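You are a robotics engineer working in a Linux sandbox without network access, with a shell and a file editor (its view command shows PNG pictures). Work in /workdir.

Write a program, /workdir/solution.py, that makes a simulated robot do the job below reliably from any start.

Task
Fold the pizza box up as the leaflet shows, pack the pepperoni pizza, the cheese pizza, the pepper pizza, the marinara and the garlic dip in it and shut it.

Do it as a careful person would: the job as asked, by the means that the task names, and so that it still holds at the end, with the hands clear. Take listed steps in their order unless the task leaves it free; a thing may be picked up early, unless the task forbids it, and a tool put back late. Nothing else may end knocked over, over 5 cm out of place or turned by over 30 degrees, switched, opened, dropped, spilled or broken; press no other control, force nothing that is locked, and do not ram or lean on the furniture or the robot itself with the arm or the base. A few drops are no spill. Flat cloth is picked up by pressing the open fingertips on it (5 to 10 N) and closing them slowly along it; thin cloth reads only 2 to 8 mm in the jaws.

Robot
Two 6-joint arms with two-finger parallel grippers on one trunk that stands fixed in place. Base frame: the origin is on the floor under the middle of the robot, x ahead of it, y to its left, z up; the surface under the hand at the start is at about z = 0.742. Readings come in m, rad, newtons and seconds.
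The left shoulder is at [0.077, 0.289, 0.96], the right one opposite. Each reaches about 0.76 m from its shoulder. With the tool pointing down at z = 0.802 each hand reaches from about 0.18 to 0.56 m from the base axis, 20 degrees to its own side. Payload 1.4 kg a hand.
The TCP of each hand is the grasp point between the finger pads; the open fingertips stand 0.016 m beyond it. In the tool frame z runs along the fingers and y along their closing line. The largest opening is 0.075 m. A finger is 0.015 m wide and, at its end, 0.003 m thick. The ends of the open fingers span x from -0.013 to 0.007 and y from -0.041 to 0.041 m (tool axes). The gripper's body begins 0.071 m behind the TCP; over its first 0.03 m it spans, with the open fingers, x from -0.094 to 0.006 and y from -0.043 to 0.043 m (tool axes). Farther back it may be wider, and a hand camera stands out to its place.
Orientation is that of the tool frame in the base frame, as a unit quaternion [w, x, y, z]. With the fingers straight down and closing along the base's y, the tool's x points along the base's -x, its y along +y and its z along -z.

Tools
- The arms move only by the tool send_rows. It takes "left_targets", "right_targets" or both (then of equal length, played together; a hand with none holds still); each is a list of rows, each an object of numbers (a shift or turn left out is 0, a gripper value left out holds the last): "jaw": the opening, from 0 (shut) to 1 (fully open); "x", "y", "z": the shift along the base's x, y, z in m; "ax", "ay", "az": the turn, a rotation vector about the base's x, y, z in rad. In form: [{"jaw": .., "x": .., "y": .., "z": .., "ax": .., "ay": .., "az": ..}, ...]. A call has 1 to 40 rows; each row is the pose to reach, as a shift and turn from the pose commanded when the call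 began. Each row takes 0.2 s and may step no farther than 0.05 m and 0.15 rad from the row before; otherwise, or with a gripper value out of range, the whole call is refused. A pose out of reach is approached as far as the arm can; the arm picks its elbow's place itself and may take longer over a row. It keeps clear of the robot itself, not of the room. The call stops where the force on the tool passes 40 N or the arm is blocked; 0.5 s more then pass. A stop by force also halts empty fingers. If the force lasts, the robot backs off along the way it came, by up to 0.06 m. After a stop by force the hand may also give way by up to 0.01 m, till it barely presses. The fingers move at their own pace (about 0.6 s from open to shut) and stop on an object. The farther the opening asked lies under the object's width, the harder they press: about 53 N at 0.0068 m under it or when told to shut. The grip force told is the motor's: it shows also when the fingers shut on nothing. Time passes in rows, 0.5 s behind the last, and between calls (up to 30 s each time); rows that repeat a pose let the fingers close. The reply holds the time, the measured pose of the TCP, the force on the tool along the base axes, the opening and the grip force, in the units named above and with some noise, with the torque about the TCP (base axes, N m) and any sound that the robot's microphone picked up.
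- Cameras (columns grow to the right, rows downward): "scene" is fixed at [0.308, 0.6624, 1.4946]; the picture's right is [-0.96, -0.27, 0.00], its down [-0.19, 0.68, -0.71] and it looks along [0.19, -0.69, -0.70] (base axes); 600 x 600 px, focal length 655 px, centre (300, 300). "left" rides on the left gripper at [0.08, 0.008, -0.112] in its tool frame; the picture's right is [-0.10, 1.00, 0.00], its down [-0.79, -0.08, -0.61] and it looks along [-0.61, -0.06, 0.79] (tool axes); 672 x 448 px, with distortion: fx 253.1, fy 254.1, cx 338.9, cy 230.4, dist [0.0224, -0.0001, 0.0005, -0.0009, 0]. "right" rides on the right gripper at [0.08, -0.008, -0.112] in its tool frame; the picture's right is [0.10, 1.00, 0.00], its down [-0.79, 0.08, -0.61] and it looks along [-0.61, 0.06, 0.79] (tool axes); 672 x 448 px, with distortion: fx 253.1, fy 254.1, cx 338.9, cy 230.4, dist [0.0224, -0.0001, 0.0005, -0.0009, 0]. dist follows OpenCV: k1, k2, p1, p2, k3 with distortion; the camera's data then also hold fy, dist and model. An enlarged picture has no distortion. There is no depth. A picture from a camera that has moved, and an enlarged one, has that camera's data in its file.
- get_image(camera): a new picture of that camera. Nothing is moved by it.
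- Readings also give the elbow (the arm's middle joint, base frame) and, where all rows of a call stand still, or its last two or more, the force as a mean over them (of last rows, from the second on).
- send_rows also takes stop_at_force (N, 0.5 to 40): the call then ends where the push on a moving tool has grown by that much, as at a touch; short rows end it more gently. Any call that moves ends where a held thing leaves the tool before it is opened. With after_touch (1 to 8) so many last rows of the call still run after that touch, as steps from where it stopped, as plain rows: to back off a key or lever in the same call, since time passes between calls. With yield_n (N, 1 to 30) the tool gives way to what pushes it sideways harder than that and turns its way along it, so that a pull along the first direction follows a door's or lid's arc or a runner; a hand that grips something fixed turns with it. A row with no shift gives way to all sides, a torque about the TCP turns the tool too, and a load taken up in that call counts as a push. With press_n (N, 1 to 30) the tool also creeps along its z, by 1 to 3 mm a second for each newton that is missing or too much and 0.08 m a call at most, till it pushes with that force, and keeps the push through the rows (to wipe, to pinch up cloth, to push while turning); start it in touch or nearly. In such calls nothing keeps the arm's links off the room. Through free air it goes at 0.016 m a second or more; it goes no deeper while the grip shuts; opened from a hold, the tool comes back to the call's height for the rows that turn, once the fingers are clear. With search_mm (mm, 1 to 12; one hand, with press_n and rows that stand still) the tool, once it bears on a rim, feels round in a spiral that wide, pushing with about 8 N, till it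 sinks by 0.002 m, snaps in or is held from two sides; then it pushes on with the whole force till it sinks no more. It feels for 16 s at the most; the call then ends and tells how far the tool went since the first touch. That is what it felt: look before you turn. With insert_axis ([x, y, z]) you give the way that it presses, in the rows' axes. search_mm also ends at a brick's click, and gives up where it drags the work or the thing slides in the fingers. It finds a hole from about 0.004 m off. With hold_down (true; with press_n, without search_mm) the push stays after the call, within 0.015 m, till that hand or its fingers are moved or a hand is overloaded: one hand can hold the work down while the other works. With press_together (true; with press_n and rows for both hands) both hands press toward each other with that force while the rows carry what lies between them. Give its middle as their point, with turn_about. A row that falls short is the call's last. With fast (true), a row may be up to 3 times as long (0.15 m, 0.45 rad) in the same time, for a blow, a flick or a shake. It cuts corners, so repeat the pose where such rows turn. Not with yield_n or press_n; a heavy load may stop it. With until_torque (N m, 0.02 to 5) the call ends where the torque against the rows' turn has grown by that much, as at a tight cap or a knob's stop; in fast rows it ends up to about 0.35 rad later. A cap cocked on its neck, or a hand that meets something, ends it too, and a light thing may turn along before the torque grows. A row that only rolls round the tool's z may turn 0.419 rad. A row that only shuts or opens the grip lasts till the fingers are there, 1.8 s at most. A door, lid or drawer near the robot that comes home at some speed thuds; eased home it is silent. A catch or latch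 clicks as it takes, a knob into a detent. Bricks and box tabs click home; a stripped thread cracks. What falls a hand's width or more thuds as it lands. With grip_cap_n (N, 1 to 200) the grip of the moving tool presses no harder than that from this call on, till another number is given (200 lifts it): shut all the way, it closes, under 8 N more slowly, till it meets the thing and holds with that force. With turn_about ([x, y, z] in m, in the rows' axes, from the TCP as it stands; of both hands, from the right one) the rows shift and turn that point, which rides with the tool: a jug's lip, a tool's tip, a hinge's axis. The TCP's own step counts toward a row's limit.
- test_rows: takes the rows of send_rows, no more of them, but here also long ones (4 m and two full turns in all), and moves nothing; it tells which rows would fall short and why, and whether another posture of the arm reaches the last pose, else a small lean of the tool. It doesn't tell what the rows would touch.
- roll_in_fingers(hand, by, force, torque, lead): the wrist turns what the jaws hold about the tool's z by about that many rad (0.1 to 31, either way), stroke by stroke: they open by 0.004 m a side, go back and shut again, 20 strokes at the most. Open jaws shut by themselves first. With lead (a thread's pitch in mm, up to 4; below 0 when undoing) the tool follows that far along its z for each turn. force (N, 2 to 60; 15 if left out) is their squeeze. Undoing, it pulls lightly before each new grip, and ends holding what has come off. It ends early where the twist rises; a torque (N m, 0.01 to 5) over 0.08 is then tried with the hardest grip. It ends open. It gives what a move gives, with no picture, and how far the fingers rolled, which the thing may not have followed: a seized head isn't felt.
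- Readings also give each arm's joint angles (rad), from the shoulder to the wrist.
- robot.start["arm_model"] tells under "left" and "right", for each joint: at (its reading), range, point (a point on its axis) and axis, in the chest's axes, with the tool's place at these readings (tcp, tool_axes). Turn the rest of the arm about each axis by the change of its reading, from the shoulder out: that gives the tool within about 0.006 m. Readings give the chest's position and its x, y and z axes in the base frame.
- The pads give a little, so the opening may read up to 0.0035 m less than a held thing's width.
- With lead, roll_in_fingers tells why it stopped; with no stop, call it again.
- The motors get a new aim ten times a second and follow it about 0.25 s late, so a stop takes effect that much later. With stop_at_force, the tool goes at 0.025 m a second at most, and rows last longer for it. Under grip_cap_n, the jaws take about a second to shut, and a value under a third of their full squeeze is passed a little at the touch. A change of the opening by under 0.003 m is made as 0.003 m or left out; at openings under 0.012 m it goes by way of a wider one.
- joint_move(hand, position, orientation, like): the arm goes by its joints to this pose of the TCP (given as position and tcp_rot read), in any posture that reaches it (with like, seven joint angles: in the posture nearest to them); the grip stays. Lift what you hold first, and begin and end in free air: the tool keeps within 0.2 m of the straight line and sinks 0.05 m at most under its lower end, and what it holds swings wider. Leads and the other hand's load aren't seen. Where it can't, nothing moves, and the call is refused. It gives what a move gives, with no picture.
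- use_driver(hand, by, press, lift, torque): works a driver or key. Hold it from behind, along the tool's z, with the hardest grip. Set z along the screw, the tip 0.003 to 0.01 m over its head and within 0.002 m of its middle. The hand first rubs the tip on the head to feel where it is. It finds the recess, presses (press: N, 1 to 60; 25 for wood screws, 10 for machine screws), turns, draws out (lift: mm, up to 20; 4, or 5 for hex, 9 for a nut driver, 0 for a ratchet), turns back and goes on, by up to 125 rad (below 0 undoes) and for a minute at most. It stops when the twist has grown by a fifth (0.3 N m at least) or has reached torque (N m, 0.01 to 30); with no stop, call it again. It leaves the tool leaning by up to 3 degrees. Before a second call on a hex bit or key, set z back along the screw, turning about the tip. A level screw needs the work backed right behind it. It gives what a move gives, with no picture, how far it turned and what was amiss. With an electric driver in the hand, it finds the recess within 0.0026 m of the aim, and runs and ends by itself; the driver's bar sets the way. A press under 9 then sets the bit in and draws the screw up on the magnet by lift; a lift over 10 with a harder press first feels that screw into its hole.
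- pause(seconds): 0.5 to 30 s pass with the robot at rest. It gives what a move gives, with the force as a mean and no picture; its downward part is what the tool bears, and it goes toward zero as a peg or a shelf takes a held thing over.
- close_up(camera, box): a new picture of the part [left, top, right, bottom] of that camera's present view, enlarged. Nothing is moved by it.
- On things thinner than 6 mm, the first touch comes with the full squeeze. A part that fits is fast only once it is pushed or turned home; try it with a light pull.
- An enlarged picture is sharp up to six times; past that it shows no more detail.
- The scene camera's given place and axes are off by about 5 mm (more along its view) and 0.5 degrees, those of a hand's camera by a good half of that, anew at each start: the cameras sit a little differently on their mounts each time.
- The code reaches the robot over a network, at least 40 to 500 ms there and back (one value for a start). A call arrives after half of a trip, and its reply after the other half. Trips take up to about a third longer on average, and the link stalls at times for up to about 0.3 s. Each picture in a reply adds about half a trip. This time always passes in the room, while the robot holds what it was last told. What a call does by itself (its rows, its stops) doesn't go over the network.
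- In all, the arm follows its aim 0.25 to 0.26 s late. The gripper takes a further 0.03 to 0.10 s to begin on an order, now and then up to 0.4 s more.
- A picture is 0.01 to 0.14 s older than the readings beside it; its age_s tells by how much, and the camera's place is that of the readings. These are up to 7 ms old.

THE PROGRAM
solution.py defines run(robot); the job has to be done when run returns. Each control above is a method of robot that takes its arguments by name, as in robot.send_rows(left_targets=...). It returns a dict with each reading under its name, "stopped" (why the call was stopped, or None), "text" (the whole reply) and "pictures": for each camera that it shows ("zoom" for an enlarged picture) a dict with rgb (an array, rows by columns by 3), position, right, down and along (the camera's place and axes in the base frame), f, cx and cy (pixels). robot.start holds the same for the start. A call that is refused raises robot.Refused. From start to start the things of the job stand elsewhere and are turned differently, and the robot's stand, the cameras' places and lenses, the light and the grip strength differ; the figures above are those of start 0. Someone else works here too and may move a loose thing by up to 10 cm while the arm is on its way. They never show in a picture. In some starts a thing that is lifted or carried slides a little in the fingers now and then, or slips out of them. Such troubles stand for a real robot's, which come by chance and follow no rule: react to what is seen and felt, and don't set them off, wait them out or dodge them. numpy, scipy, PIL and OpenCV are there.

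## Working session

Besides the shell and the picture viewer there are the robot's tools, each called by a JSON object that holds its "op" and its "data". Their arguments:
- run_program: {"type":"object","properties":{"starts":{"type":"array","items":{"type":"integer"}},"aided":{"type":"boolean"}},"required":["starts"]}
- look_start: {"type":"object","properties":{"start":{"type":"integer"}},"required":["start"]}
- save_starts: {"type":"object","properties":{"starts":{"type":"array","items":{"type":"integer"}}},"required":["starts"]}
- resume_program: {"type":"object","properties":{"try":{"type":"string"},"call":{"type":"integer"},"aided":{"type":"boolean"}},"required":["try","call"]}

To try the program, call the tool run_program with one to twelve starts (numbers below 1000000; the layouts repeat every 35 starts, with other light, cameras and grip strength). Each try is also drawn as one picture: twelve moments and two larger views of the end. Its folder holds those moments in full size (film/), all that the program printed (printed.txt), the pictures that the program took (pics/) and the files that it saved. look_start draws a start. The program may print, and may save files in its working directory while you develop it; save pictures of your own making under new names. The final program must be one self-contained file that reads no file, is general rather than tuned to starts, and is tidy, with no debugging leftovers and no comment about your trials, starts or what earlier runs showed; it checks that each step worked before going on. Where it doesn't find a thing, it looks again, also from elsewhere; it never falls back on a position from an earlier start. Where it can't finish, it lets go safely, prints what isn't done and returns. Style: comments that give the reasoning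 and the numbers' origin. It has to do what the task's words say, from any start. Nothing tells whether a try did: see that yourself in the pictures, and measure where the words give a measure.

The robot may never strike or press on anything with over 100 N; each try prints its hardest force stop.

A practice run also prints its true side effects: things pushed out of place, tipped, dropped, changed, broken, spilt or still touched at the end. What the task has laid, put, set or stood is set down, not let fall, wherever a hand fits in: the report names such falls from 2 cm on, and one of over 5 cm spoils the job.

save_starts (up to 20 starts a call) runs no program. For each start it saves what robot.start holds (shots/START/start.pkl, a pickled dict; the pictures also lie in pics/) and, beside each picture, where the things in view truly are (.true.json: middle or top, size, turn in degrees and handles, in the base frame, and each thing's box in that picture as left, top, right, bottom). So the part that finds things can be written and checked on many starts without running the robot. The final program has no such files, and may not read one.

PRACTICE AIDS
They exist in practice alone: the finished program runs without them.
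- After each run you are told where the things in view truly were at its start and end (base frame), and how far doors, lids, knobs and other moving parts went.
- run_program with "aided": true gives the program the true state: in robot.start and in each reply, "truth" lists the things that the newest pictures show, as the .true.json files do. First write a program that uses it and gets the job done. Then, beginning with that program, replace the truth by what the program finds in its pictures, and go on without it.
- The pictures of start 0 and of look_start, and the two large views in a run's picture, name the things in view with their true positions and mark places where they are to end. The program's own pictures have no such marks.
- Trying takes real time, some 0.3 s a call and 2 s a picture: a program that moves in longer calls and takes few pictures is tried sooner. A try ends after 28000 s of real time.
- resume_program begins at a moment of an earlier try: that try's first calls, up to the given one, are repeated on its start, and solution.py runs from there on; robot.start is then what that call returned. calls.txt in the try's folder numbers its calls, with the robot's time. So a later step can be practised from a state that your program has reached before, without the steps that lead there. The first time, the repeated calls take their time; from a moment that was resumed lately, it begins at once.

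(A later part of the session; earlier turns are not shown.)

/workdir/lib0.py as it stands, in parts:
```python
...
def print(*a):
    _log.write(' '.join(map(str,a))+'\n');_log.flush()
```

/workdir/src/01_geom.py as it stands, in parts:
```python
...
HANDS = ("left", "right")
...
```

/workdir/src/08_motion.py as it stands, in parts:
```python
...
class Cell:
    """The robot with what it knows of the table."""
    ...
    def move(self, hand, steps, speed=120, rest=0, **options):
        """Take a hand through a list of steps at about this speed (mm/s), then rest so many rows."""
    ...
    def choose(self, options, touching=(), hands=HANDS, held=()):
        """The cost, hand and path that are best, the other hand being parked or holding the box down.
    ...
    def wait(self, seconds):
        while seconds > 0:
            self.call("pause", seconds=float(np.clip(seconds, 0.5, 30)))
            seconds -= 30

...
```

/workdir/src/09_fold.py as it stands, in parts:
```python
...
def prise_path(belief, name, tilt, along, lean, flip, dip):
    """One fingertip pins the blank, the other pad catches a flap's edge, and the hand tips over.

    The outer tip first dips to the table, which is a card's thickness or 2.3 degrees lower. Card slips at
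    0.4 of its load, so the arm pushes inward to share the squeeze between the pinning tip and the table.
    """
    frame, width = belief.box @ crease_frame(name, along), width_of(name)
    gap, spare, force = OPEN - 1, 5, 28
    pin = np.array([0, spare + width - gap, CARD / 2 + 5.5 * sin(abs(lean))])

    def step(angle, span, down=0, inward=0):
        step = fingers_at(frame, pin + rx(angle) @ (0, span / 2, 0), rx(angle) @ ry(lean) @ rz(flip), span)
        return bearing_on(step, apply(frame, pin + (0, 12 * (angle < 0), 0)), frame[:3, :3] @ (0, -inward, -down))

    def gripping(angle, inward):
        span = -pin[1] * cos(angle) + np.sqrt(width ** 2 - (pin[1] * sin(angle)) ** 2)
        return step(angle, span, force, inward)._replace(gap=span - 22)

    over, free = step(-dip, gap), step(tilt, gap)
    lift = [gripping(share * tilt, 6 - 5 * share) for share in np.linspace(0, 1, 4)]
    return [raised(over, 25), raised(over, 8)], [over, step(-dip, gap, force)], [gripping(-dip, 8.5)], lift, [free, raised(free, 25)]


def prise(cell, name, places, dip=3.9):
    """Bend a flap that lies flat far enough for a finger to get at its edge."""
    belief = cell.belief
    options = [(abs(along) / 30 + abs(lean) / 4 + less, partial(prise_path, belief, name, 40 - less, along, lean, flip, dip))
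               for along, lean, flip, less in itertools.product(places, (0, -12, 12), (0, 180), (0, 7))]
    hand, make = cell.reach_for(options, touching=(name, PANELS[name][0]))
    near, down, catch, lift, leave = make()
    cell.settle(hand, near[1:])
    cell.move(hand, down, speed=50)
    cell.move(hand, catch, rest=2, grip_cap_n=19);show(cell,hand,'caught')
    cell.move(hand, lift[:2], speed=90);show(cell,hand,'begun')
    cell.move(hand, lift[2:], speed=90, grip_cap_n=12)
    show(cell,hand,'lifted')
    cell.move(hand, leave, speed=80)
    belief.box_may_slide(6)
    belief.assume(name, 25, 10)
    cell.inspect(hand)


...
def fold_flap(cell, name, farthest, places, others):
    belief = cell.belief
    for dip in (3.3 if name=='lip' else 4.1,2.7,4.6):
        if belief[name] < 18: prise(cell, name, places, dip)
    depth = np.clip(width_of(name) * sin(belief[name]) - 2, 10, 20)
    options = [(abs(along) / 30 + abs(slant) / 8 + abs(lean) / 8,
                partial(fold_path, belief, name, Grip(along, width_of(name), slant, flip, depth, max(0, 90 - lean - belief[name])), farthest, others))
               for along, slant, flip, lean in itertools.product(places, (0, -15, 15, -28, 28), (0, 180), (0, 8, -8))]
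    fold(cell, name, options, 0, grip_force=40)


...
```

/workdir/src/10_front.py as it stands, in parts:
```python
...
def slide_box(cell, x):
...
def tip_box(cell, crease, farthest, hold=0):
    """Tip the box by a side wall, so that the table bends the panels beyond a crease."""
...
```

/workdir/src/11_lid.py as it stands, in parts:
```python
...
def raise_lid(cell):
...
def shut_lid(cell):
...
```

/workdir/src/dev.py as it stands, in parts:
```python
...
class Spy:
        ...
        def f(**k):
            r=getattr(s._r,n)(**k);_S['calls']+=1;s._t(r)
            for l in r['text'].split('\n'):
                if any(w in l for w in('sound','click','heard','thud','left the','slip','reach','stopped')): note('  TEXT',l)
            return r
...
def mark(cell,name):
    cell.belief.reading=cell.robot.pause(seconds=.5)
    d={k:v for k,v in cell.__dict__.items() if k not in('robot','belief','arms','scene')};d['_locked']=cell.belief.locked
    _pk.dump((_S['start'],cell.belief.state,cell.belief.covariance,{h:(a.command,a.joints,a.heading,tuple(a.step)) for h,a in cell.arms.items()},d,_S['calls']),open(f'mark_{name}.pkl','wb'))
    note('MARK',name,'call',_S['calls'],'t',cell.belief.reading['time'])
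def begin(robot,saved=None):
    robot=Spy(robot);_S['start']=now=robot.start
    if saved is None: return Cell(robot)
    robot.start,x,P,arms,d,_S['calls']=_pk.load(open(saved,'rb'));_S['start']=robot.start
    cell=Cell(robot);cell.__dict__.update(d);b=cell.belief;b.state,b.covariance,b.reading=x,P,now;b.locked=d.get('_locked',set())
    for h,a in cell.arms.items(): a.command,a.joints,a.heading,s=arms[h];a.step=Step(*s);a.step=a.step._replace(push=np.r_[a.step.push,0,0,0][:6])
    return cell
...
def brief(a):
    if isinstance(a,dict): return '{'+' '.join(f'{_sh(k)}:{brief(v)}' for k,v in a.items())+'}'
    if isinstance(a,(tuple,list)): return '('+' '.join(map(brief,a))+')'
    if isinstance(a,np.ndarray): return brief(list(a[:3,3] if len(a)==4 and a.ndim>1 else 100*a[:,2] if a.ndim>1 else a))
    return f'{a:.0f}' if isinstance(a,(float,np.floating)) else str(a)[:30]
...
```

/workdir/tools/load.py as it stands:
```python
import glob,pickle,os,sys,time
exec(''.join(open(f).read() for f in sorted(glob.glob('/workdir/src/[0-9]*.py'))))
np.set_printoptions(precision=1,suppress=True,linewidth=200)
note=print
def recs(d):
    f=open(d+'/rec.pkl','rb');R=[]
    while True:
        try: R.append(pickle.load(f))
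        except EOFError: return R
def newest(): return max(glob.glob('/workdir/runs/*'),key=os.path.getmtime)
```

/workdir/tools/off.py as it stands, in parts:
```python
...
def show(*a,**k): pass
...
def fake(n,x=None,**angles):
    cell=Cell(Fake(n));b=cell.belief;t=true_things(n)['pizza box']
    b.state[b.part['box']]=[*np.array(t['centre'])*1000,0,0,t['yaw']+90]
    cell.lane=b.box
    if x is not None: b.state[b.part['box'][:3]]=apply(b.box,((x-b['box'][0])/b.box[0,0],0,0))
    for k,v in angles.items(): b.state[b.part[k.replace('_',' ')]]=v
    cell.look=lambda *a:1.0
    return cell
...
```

{"op": "resume_program", "data": {"try": "055_start10", "call": 324, "aided": true}}

```text
start 10: the program ran to its end; ended at 1125 s after 53 calls; force stops 0; side effects: none; picture: runs/063_start10/film.png
truly, at the start (base frame, m): pizza box middle [0.381, -0.158, 0.737], turned -94.0 degrees; pepperoni pizza middle [0.582, 0.08, 0.753], turned -96.0 degrees; pizza box inside top [0.383, -0.158, 0.738], turned -94.0 degrees; cheese pizza middle [0.509, 0.088, 0.753], turned -94.0 degrees; pepper pizza middle [0.435, 0.096, 0.753], turned -97.0 degrees; marinara middle [0.368, 0.144, 0.754], turned -96.0 degrees; garlic dip middle [0.359, 0.065, 0.754], turned -96.0 degrees; orange t-shirt middle [0.399, 0.347, 0.762], its own corners (two of the hem, then the upper outer ends) [[0.416, 0.289, 0.741], [0.373, 0.32, 0.737], [0.434, 0.352, 0.736], [0.254, 0.362, 0.742]], the middle of its top edge [0.366, 0.391, 0.737], 20% lying open; pizza box left front ear middle [0.286, -0.036, 0.737], turned to -0.0 degrees (shut 90.0, open 0.0); pizza box wall top middle [0.252, -0.15, 0.737], turned to -0.0 degrees (shut 90.0, open 0.0); pizza box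 front wall middle [0.28, -0.152, 0.737], turned to -0.0 degrees (shut 90.0, open 0.0); pizza box inner wall middle [0.225, -0.148, 0.737], turned to 0.0 degrees (shut 90.0, open 0.0); wooden serving board middle [0.468, 0.093, 0.739], turned -96.0 degrees; pizza box left side middle [0.388, -0.042, 0.737], turned to 0.0 degrees (shut 90.0, open 0.0); pizza box right front ear middle [0.271, -0.268, 0.737], turned to -0.0 degrees (shut 90.0, open 0.0); yo-yo middle [0.592, 0.209, 0.751], turned -96.0 degrees
truly, at the end (base frame, m): pizza box middle [0.233, -0.146, 0.737], turned -94.0 degrees; pepperoni pizza middle [0.582, 0.08, 0.753], turned -96.0 degrees; pizza box inside top [0.235, -0.146, 0.738], turned -94.0 degrees; cheese pizza middle [0.509, 0.088, 0.753], turned -94.0 degrees; pepper pizza middle [0.435, 0.096, 0.753], turned -97.0 degrees; marinara middle [0.368, 0.144, 0.754], turned -96.0 degrees; garlic dip middle [0.359, 0.065, 0.754], turned -96.0 degrees; pizza box right back ear middle [0.308, -0.217, 0.762], turned to 75.5 degrees (shut 90.0, open 0.0); pizza box left back ear middle [0.315, -0.087, 0.762], turned to 81.3 degrees (shut 90.0, open 0.0); pizza box back wall middle [0.334, -0.153, 0.737], turned to -0.0 degrees (shut 90.0, open 0.0); orange t-shirt middle [0.399, 0.347, 0.762], its own corners (two of the hem, then the upper outer ends) [[0.416, 0.289, 0.741], [0.373, 0.32, 0.737], [0.434, 0.352, 0.736], [0.254, 0.362, 0.742]], the middle of its top edge [0.366, 0.391, 0.737], 20% lying open; pizza box right side middle [0.226, -0.238, 0.761], turned to 89.0 degrees (shut 90.0, open 0.0); pizza box left side middle [0.239, -0.054, 0.761], turned to 88.8 degrees (shut 90.0, open 0.0); pizza box lid middle [0.43, -0.16, 0.737],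 turned to 0.0 degrees (shut 90.0, open 0.0); pizza box left lid wing middle [0.439, -0.074, 0.755], turned to 92.8 degrees (shut 90.0, open 0.0); pizza box wall top middle [0.16, -0.141, 0.786], turned to 82.0 degrees (shut 90.0, open 0.0)
truly, parts that move: pizza box left front ear turns from 90 (shut) to 0 (open) degrees: -0 at the start, -0 to -0 on the way, -0 at the end; pizza box wall top turns from 90 (shut) to 0 (open) degrees: -0 at the start, -0 to 82.1 on the way, 82 at the end; pizza box front wall turns from 90 (shut) to 0 (open) degrees: -0 at the start, -0 to -0 on the way, -0 at the end; pizza box inner wall turns from 90 (shut) to 0 (open) degrees: 0 at the start, 0 to 97 on the way, 97 at the end; pizza box left side turns from 90 (shut) to 0 (open) degrees: 0 at the start, 0 to 88.8 on the way, 88.8 at the end; pizza box right front ear turns from 90 (shut) to 0 (open) degrees: -0 at the start, -0 to -0 on the way, -0 at the end; pizza box left back ear turns from 90 (shut) to 0 (open) degrees: 81.7 at the start, 81.3 to 81.7 on the way, 81.3 at the end; pizza box right back ear turns from 90 (shut) to 0 (open) degrees: 75.9 at the start, 75.5 to 75.9 on the way, 75.5 at the end
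```

```bash
cd /workdir && N=90 ./last 4 0.5 'snap*'
```

```text
runs/063_start10
chose right 0.0 prise_path (lip 40 0 0 0 3) None
  look 326_right q=0.86  T lbe=82 rbe=76 box=(252 -152 737 y-3 t0)
#329 caught r tip [275.3  -0.2  -6.6] err [-3.1 -0.2 -6.1] rot [-0.5  0.6  0.5] F [ 7.4  1.1 22.5] gap 59.2/15 T box=(253 -152 737 y-3 t0)
#330 begun r tip [272.   -0.1   1.3] err [-5.  -0.1 -8. ] rot [-0.1  1.3  0.6] F [ 6.   0.5 24.8] gap 57.8/16 T lip=24 box=(252 -151 737 y-3 t0)
#331 lifted r tip [257.1  -3.9   6.7] err [ -9.7  -3.9 -13.9] rot [-1.5  2.5  0.4] F [ 6.   0.8 14.2] gap 38.4/4 T lbe=81 lip=43 box=(233 -150 737 y-3 t0)
  look 334_right q=0.86  T L=89 R=89 box=(231 -150 737 y-3 t0)
chose right 13.6 fold_path (lip (0 43 0 180 20 56) 155 {}) None
  look 336_right q=0.93  T lip=26
#341 over r tip [246.3  -2.4   9.6] err [-2.8 -2.4 -0.2] rot [-0.5  0.5 -0.4] F [ 0.4 -1.   2.4] gap 2.1/53 T lip=154 box=(229 -150 737 y-4 t0)
  look 345_right q=0.82  T inner=97 top=82 box=(229 -147 737 y-4 t0)
MARK lip call 346 t 1024.50
chose right 3.0 prise_path (left flap 40 0 -12 0 4) None
  look 348_right q=0.85  T lip=93
#351 caught r tip [193.1  89.6  -4.6] err [-6.6 -4.4 -4.8] rot [ 1.1  2.7 -0.9] F [ 1.2  7.3 25.5] gap 69.4/15 T box=(229 -145 737 y-4 t0)
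#352 begun r tip [192.   87.9   4. ] err [-7.7 -4.8 -6.5] rot [-1.2  1.4 -0.6] F [ 1.1  6.2 23.3] gap 66.8/13 T lf=26
#353 lifted r tip [189.2  73.5   6.7] err [-10.6  -8.7 -14.9] rot [-2.   2.8 -0.8] F [ 1.7  0.8 26.8] gap 44.2/0 T lf=19 box=(229 -145 737 y-3 t0)
  look 356_right q=0.82  
chose right 36.4 fold_path (left flap (0 42 -28 0 12 62) 155 {}) None
  look 358_right q=0.82  
#363 over r tip [206.   59.1  14.2] err [0.6 0.8 0.9] rot [ 0.1  0.  -0. ] F [-0.6  0.2  1.5] gap 1.9/53 T lf=155 box=(232 -144 737 y-3 t0)
  look 367_right q=0.84  T lf=93 box=(233 -143 737 y-4 t0)
chose right 3.1 prise_path (right flap 40 0 12 180 4) None
  look 369_right q=0.75/0.74lip  
#372 caught r tip [193.4 -95.6  -3.2] err [-6.3 -1.5 -3.4] rot [-2.   1.   0.6] F [-0.4 -5.8 27.1] gap 67.3/15 T box=(233 -147 737 y-4 t0)
#373 begun r tip [195.1 -93.    6.2] err [-4.6 -0.3 -4.3] rot [0.5 1.7 0.3] F [-0.6 -5.5 26.2] gap 65.3/16 T rf=26 box=(233 -146 737 y-4 t0)
#374 lifted r tip [198.2 -81.8  16.5] err [-1.6  0.5 -5.1] rot [ 0.3  0.8 -0.1] F [ 0.5 -1.9 24.3] gap 52.6/6 T rf=69
  look 377_right q=0.84  
 "solution.py", line 1706, in run
    try: f(robot)
         ~^^^^^^^
  File "solution.py", line 1729, in run
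    for side in HANDS: fold_flap(cell,side+' flap',155,(0,-15,15),{})
                       ~~~~~~~~~^^^^^^^^^^^^^^^^^^^^^^^^^^^^^^^^^^^^^
  File "solution.py", line 1351, in fold_flap
    fold(cell, name, options, 0, grip_force=40)
    ~~~~^^^^^^^^^^^^^^^^^^^^^^^^^^^^^^^^^^^^^^^
  File "solution.py", line 1326, in fold
    hand, make = cell.reach_for(options, touching=[name], held=held)
                 ~~~~~~~~~~~~~~^^^^^^^^^^^^^^^^^^^^^^^^^^^^^^^^^^^^^
  File "solution.py", line 1141, in reach_for
    raise Trouble("no arm can get there")
<run_path>.Trouble: no arm can get there

0ls: cannot access 'runs/063_start10/snap*': No such file or directory
Traceback (most recent call last):
  File "/workdir/tools/mont.py", line 8, in <module>
    w=max(i.width for i in ims);h=max(i.height for i in ims)
ValueError: max() iterable argument is empty
```

```bash
cd /workdir && python3 - <<'E'
p='src/09_fold.py';s=open(p).read()
s=s.replace("""    cell.move(hand, lift[:2], speed=90);show(cell,hand,'begun')
    cell.move(hand, lift[2:], speed=90, grip_cap_n=12)
""","""    cell.move(hand, lift, speed=70)
    cell.wait(20)
""")
s=s.replace("6 - 5 * share) for share in np.linspace(0, 1, 4)","6.5 - 2 * share) for share in (0, 0.5, 1)")
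s=s.replace("""abs(lean) / 4 + less, partial(prise_path, belief, name, 40 - less, along, lean, flip, dip))
               for along, lean, flip, less in itertools.product(places, (0, -12, 12), (0, 180), (0, 7))]""","""abs(lean), partial(prise_path, belief, name, 27, along, lean, flip, dip))
               for along, lean, flip in itertools.product(places, (0, -12, 12), (0, 180))]""")
s=s.replace("gap=span - 22","gap=span - 18")
s=s.replace("""        if belief[name] < 18: prise(cell, name, places, dip)
""","""        if belief[name] < 18: prise(cell, name, places, dip)
    overfold(cell, name, farthest, places, others)


def overfold(cell, name, farthest, places, others):
    belief = cell.belief
""")
open(p,'w').write(s)
E
cat > tools/t.py <<'E'
exec(open('/workdir/tools/off.py').read())
VERB=False
class Done(Exception): pass
def rf(self,options,touching=(),hands=HANDS,held=()):
    c,h,m,hold=self.choose(options,touching,hands,held);raise Done(f"{min(c,999):3.0f}{h[0]}"+(' '+brief(m.args[2]) if m and LONG else ''))
Cell.reach_for=rf;LONG=1
def cost(f,*a):
    try: f(*a)
    except Done as e: return str(e)
base=dict(left=89,right=89,left_front_ear=90,right_front_ear=90,left_back_ear=80,right_back_ear=80,front=90,top=82,inner=97)
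if __name__=='__main__':
  for n in (8,10,12,14,7):
    for x in (240,255):
        o=[]
        for w in HANDS:
            for lip in (93,0):
                o.append(cost(overfold,fake(n,x,**base,lip=lip,**{w+'_flap':27}),w+' flap',155,(0,-15,15,-30,30,-42,42),{}))
        for ws in (0,93):
            o.append(cost(overfold,fake(n,x,**base,lip=27,left_flap=ws,right_flap=ws),'lip',155,(0,-25,25,-50,50),{}))
        o.append(cost(prise,fake(n,x,**base,left_flap=ws,right_flap=ws),'lip',(0,-25,25,-50,50)))
        print(n,x,*[a[:4] for a in o],o[2],o[5])
E
time python3 tools/t.py
```

```text
8 240  25r   8r  25r  25r   8r   8r   0r  25r (30 42 15 180 17 55)   8r (50 43 0 180 18 55)
8 255  25r   8r  25r  25r   8r  10r   0r  25r (30 42 15 180 17 55)  10r (-25 43 0 0 18 55)
10 240  25r   8r  26r  26r   9r  10r   0r  26r (42 42 15 180 17 55)  10r (-25 43 0 0 18 55)
10 255  25r   9r  27r  27r  13r  35r   0r  27r (42 42 15 180 17 55)  35r (-25 43 0 0 18 63)
12 240  29r  29r  43l  43l  39r  39r  13r  43l (42 42 15 180 17 71)  39r (50 43 0 180 18 63)
12 255  42r  42r  49l  49l  42r  42r  14r  49l (42 42 15 180 17 71)  42r (0 43 15 180 18 71)
14 240  25r   8r  25r  24r  34r  35r   0r  25r (30 42 15 180 17 55)  35r (25 43 0 180 18 63)
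14 255  25r   8r  25r  24r  34r  35r   1r  25r (30 42 15 180 17 55)  35r (-25 43 0 0 18 63)
7 240  25r  12r  75r  75r   8r   8r   0r  75r (15 42 28 180 17 63)   8r (50 43 0 180 18 55)
7 255  25r  24r  75r  75r  11r  15r   1r  75r (30 42 28 180 17 63)  15r (50 43 0 180 18 55)
real	2m59.591s
user	2m58.842s
sys	0m0.211s
```

```bash
cd /workdir; cat > exp.py <<'E'
@guarded
def run(robot):
    cell=begin(robot,'/workdir/m.pkl');b=cell.belief
    b.locked={"front","top","inner","left","right","left front ear","right front ear"}
    for side in HANDS: fold_flap(cell,side+' flap',155,(0,-20,20,-40,40),{})
    mark(cell,'wings')
    fold_flap(cell,'lip',155,(0,-25,25,-50,50),{});mark(cell,'lip')
    slide_box(cell,340);tip_box(cell,'back',60,30);mark(cell,'tipped')
    raise_lid(cell);mark(cell,'raised')
    shut_lid(cell)
E
./mk
```

```text
(no output)
```

{"op": "resume_program", "data": {"try": "055_start10", "call": 324, "aided": true}}

```text
start 10: the program ran to its end; ended at 1605 s after 205 calls; force stops 0; side effects: pz box lid is still touched; fd pile is still touched; picture: runs/064_start10/film.png
truly, at the start (base frame, m): pizza box middle [0.381, -0.158, 0.737], turned -94.0 degrees; pepperoni pizza middle [0.582, 0.08, 0.753], turned -96.0 degrees; pizza box inside top [0.383, -0.158, 0.738], turned -94.0 degrees; cheese pizza middle [0.509, 0.088, 0.753], turned -94.0 degrees; pepper pizza middle [0.435, 0.096, 0.753], turned -97.0 degrees; marinara middle [0.368, 0.144, 0.754], turned -96.0 degrees; garlic dip middle [0.359, 0.065, 0.754], turned -96.0 degrees; orange t-shirt middle [0.399, 0.347, 0.762], its own corners (two of the hem, then the upper outer ends) [[0.416, 0.289, 0.741], [0.373, 0.32, 0.737], [0.434, 0.352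, 0.736], [0.254, 0.362, 0.742]], the middle of its top edge [0.366, 0.391, 0.737], 20% lying open; pizza box left front ear middle [0.286, -0.036, 0.737], turned to -0.0 degrees (shut 90.0, open 0.0); pizza box wall top middle [0.252, -0.15, 0.737], turned to -0.0 degrees (shut 90.0, open 0.0); pizza box front wall middle [0.28, -0.152, 0.737], turned to -0.0 degrees (shut 90.0, open 0.0); pizza box inner wall middle [0.225, -0.148, 0.737], turned to 0.0 degrees (shut 90.0, open 0.0); wooden serving board middle [0.468, 0.093, 0.739], turned -96.0 degrees; pizza box left side middle [0.388, -0.042, 0.737], turned to 0.0 degrees (shut 90.0, open 0.0); pizza box right front ear middle [0.271, -0.268, 0.737], turned to -0.0 degrees (shut 90.0, open 0.0); yo-yo middle [0.592, 0.209, 0.751], turned -96.0 degrees
truly, at the end (base frame, m): pizza box middle [0.208, -0.222, 0.737], turned -82.0 degrees; pepperoni pizza middle [0.582, 0.08, 0.753], turned -96.0 degrees; pizza box inside top [0.209, -0.222, 0.738], turned -82.0 degrees; cheese pizza middle [0.509, 0.088, 0.753], turned -94.0 degrees; pepper pizza middle [0.435, 0.096, 0.753], turned -97.0 degrees; marinara middle [0.368, 0.144, 0.754], turned -96.0 degrees; garlic dip middle [0.359, 0.065, 0.754], turned -96.0 degrees; pizza box right back ear middle [0.291, -0.276, 0.762], turned to 86.2 degrees (shut 90.0, open 0.0); pizza box lid flap middle [0.344, -0.203, 0.917], turned to 90.6 degrees (shut 90.0, open 0.0); pizza box back wall middle [0.298, -0.21, 0.757], turned to 54.3 degrees (shut 90.0, open 0.0); pizza box left lid wing middle [0.309, -0.121, 0.853], turned to 92.2 degrees (shut 90.0, open 0.0); pizza box right side middle [0.221, -0.314, 0.761], turned to 88.4 degrees (shut 90.0, open 0.0); pizza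 box lid middle [0.337, -0.204, 0.843], turned to 14.7 degrees (shut 90.0, open 0.0); pizza box right lid wing middle [0.333, -0.292, 0.853], turned to 91.7 degrees (shut 90.0, open 0.0); pizza box left back ear middle [0.273, -0.148, 0.762], turned to 86.4 degrees (shut 90.0, open 0.0); pizza box inner wall middle [0.139, -0.232, 0.764], turned to 106.6 degrees (shut 90.0, open 0.0)
truly, parts that move: pizza box left front ear turns from 90 (shut) to 0 (open) degrees: -0 at the start, -0 to 89.6 on the way, 89.6 at the end; pizza box wall top turns from 90 (shut) to 0 (open) degrees: -0 at the start, -0 to 82.1 on the way, 72.2 at the end; pizza box front wall turns from 90 (shut) to 0 (open) degrees: -0 at the start, -0 to 89.8 on the way, 89.7 at the end; pizza box inner wall turns from 90 (shut) to 0 (open) degrees: 0 at the start, 0 to 106.6 on the way, 106.6 at the end; pizza box left side turns from 90 (shut) to 0 (open) degrees: 0 at the start, 0 to 89.3 on the way, 88.7 at the end; pizza box right front ear turns from 90 (shut) to 0 (open) degrees: -0 at the start, -0 to 89.9 on the way, 89.9 at the end; pizza box left back ear turns from 90 (shut) to 0 (open) degrees: 81.7 at the start, 81.3 to 88.8 on the way, 86.4 at the end; pizza box right back ear turns from 90 (shut) to 0 (open) degrees: 75.9 at the start, 75.7 to 86.3 on the way, 86.2 at the end
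```

```bash
cd /workdir && N=90 ./last 4 0.5 'snap*'
```

```text
runs/064_start10
chose right 0.0 prise_path (left flap 27 0 0 0 4) None
  look 326_right q=0.97  T L=89 lbe=82 rbe=76 box=(252 -152 737 y-3 t0)
#331 caught r tip [197.5  92.2  -5.4] err [-2.3 -1.8 -4.4] rot [ 1.2  1.6 -0.5] F [-1.   5.8 24.3] gap 68.1/15 T box=(252 -150 737 y-2 t0)
#333 lifted r tip [195.4  92.2   8. ] err [-4.3  3.8 -8.1] rot [0.6 0.1 0.5] F [-0.1  5.5 20.6] gap 47.5/8 T lf=41 box=(252 -151 737 y-3 t0)
  look 336_right q=0.96 E lf=22?(21) T lf=21 R=89 box=(251 -155 737 y-3 t0)
  look 338_right q=0.96  T top=82
chose right 2.5 fold_path (left flap (0 42 0 0 13 61) 155 {}) None
#346 over r tip [199.6  60.7  13.6] err [-0.2  0.5  1.2] rot [-0.4 -0.   0.1] F [-0.3 -0.2  0.9] gap 1.9/53 T lf=154 box=(252 -154 737 y-3 t0)
  look 350_right q=0.96  T lf=93 box=(253 -156 737 y-3 t0)
chose right 2.1 prise_path (right flap 27 0 0 180 4) None
#355 caught r tip [199.5 -92.1  -3.5] err [-0.3  1.9 -2.5] rot [-1.6 -0.  -0.1] F [-0.7 -6.  26.7] gap 68.5/15 T lf=92 box=(253 -158 737 y-3 t0)
#357 lifted r tip [200.8 -92.6   9.8] err [ 1.1 -4.2 -6.3] rot [-1.6 -0.3 -0.3] F [ 0.  -4.4 23.7] gap 47.5/6 T rf=42 box=(252 -156 737 y-3 t0)
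  look 360_right q=0.96  T rf=22 box=(251 -155 737 y-2 t0)
chose right 18.4 fold_path (right flap (40 42 15 180 14 60) 155 {}) None
#368 over r tip [169.1 -58.2  13.9] err [5.8 2.3 1.7] rot [ 1.1 -1.9  0.2] F [ 0.3 -0.6  0.2] gap 1.9/53 T lbe=81 rf=153 box=(255 -143 737 y-5 t0)
  look 372_right q=0.95  T rf=92 box=(252 -154 737 y-3 t0)
MARK wings call 373 t 1144.50
chose right 0.0 prise_path (lip 27 0 0 0 3) None
  look 375_right q=0.79/0.79rf  
#378 caught r tip [275.7   0.8  -6.9] err [-2.7  0.8 -6.4] rot [-0.6  0.4  0.6] F [ 7.2  1.4 25.5] gap 59.5/7 T box=(253 -154 737 y-3 t0)
#380 lifted r tip [266.7   0.    5. ] err [ -6.    0.  -11.1] rot [-0.6  1.2  0.2] F [ 5.4 -0.5 19.7] gap 48.4/9 T lip=41 box=(249 -153 737 y-4 t0)
  look 383_right q=0.95  T box=(247 -153 737 y-4 t0)
chose right 0.0 prise_path (lip 27 0 0 0 3) None
  look 385_right q=0.85/0.90rf E rf=132(92) T lip=19
#388 caught r tip [272.8   0.6  -6.5] err [-5.7  0.6 -6.4] rot [-0.4  0.9  0.6] F [10.7  0.1 23.8] gap 61.3/15 T box=(249 -153 737 y-4 t0)
#390 lifted r tip [261.9   0.    4.9] err [-10.9   0.  -11.3] rot [-0.9  2.   0.7] F [ 5.2  0.8 20.9] gap 48.3/7 T lip=66 box=(247 -153 737 y-4 t0)
  look 393_right q=0.84/0.95rf  T box=(246 -152 737 y-4 t0)
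chose right 14.0 fold_path (lip (25 43 0 180 20 50) 155 {}) None
  look 395_right q=0.95  T lip=37
#400 over r tip [247.9 -26.4  12.4] err [-1.2 -1.4  2.6] rot [-0.5 -0.2  0. ] F [-0.8 -1.4  4.3] gap 2.1/53 T lid=3 lip=151 box=(235 -154 737 y-3 t0)
  look 404_right q=0.92  T lid=0 box=(244 -152 737 y-4 t0)
MARK lip call 405 t 1293.80
chose right 0.2 slide_path (left (35 50 0 0 25 0) (340 -154 737)) None
  look 407_right q=0.82/0.82lip E dbox=[-3.   2.4  0.1  0.6] T inner=97
#411 work [0. 0. 0.] r tip [133.   94.7  25.2] err [-1.   0.8  0.7] rot [0.2 0.1 0. ] F [-1.8 -0.4  0.6] gap 2.1/53 T box=(343 -153 737 y-3 t0)
  look 414_right q=0.90  T front=90
chose right 10.9 tip_path (left (35 50 -48 0 28 0) back 60) None
  look 416_right q=0.72  
#419 tipped r tip [110.7  99.6  65.5] err [18.   7.1 32.2] rot [ 1.6 -5.2 -0.7] F [-1.6 -1.1  9.8] gap 2.1/53 T back=23 inner=106 lid=32 rbe=78 top=73 box=(392 -150 825 y-3 t55)
  snap 420 T back=24
  look 424_right q=0.88 E top=83(72) inner=97(106) back=26(19) lid=0(10) dbox=[ 0.3 -0.2  0.2 -0.4] T back=19 lbe=82 lid=10 R=88 rbe=77 top=72 box=(348 -150 737 y-3 t0)
MARK tipped call 425 t 1369.80
chose left 12.2 raise_path (1 (-23 85 47)) [-25.  35.   0.]
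  look 427_right q=0.86 E top=83(72) inner=97(106) back=26(19) T lfe=90
  look 430_left q=0.34/0.22back,lid,lip/0.34/0.22back,lid,lip LOST T lip=89
  look 435_left q=0.89 E top=83(72) back=26(19) lid=0(10) 
chose left 11.9 raise_path (1 (-23 85 47)) [-25.  35.   0.]
  look 438_right q=0.87 E top=83(72) inner=97(106) back=26(19) 
  look 441_left q=0.33/0.14back,lid,lip/0.14back,lf,lid/0.33/0.14back,lid,lip/0.14back,lf,lid LOST 
#448 work [-1.1  1.7  1.3] l tip [219.7  59.1  31.6] err [-1.2 -0.9  4.5] rot [-0.7  0.6 -1. ] F [-2.1  0.8 -0.2] gap 0.0/0 
#457 work [-1.9 -0.3  1.5] l tip [179.6  62.7  31.5] err [ 1.9  2.7 -0.6] rot [-0.5  0.2 -0.2] F [ 3.4  1.3 -1.7] gap 0.0/0 T back=22 lid=16
#462 work [-2.9 -2.1  0.8] l tip [152.2  57.7  40.9] err [-1.8 -2.3  1.3] rot [-0.5  0.2 -0.9] F [4.  1.5 0.1] gap 0.0/0 T back=37 lbe=84 lid=19 box=(347 -151 737 y-4 t0)
#464 work [-2.9 -1.4  0.5] l tip [132.1  58.5  48.1] err [-3.  -1.5 -0. ] rot [-0.7  0.6 -1.3] F [ 5.1 -0.6 -0.2] gap 0.0/0 T back=52 lbe=86
#466 work [-2.8 -0.8  0.3] l tip [113.6  58.7  55.3] err [-2.9 -1.3 -0.8] rot [-0.9  0.7 -1.3] F [ 3.5  1.1 -0.1] gap 0.0/0 T back=66 lbe=88
#470 work [-4.5  0.8  1.5] l tip [100.7  61.8  59.8] err [ 4.4  1.8 -2.2] rot [-0.1 -0.4  0.3] F [ 6.7 -0.7 -2.5] gap 0.0/0 T back=80 lbe=89 lid=5
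  snap 472 T rfe=90
  look 478_left q=0.85 E top=83(72) lid=5(12) lbe=81(84) T lbe=84 lid=12 lip=91
MARK raised call 479 t 1516.20
chose left 8.2 shut_path (1 (-21 79 57)) [-72.  -76.   49.6]
  look 482_right q=0.80/0.79lip E top=83(72) inner=97(107) rbe=76(84) dbox=[-2.6  1.6  0.1 -0.5] T inner=107 rbe=84
  look 485_left q=0.64 E top=83(72) inner=97(107) 
#488 work [-0.7  0.7  1.5] l tip [187.2  58.1  61.5] err [-1.4 -1.9  0.7] rot [-0.6  0.3 -0.5] F [ 1.1 -1.6  0.7] gap 0.0/0 
#492 work [-1.   0.4  0.9] l tip [110.6  60.1 114.7] err [-1.5  0.1 -1.8] rot [-0.3  0.8 -0.3] F [ 2.6 -0.7  0.3] gap 0.0/0 T lbe=87 lid=15 box=(336 -156 742 y-4 t3)
#495 work [-0.4  0.8  0.9] l tip [ 68.1  60.7 123.5] err [-1.4  0.7 -0.8] rot [-0.4  0.7 -0.5] F [ 2.3 -0.3 -0.6] gap 0.0/0 T lid=13 rbe=85 box=(254 -192 738 y7 t1)
#497 work [0.  0.4 0.5] l tip [ 22.9  61.5 122.3] err [ 0.9  1.5 -1.8] rot [-0.1  0.1 -0.2] F [ 1.7  0.8 -1.1] gap 0.0/0 T back=46 box=(221 -207 737 y13 t0)
#499 work [0.1 0.2 0.4] l tip [ -2.8  60.2 104.7] err [ 1.6  0.2 -0.8] rot [-0.1  0.1 -0.2] F [ 0.6 -1.  -0.7] gap 0.0/0 T back=45 box=(213 -215 737 y16 t0)
  snap 500 
#505 work [-0.5  0.6  0.7] l tip [-20.7  60.6  88.8] err [-1.1  0.6 -1.7] rot [ 0.   0.4 -0.1] F [1.  0.1 0.7] gap 0.0/0 T back=42 lbe=85 lid=12 rbe=84 box=(210 -216 737 y15 t0)
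  snap 506 
#511 work [ 0.2 -0.5 -0.3] l tip [-30.2  60.5  74.8] err [ 0.9  0.5 -1.7] rot [-0.3  0.1  0.1] F [ 0.4 -0.3  0.3] gap 0.0/0 T back=39 lbe=84
  snap 512 
#519 work [ 0.4 -0.4  0.1] l tip [-39.7  61.8  51.9] err [-2.1  1.8 -4.1] rot [0.3 0.7 0.1] F [-0.7  0.8  0.1] gap 0.0/0 
  snap 520 
#521 press 8 l tip [-58.5  88.1  10.4] err [-20.9  28.1 -45.6] rot [8.4 5.7 1.8] F [ 0.1 -0.3  0.2] gap 0.0/0 
  TEXT left hand out of reach, approached as far as the arm can: row 1 (row 1: the arm would meet the robot's body; short by 0.02 m and 0.07 rad)
#522 press 15 l tip [-65.3  97.   -0.3] err [-27.8  37.  -56.3] rot [10.8  7.   2.1] F [0.9 2.  5.5] gap 0.0/0 
  TEXT left hand out of reach, approached as far as the arm can: row 1 (row 1: the arm would meet the robot's body; short by 0.043 m and 0.14 rad)
#523 press 25 l tip [-65.4  97.1  -0.4] err [-27.9  37.1 -56.4] rot [10.9  7.   2. ] F [0.7 3.4 5. ] gap 0.0/0 
  snap 524 
MARK pressed call 525 t 1571.50
  snap 527 T back=54 lbe=86 lid=15 rbe=86 box=(208 -222 737 y8 t0)
  snap 529 
0
```

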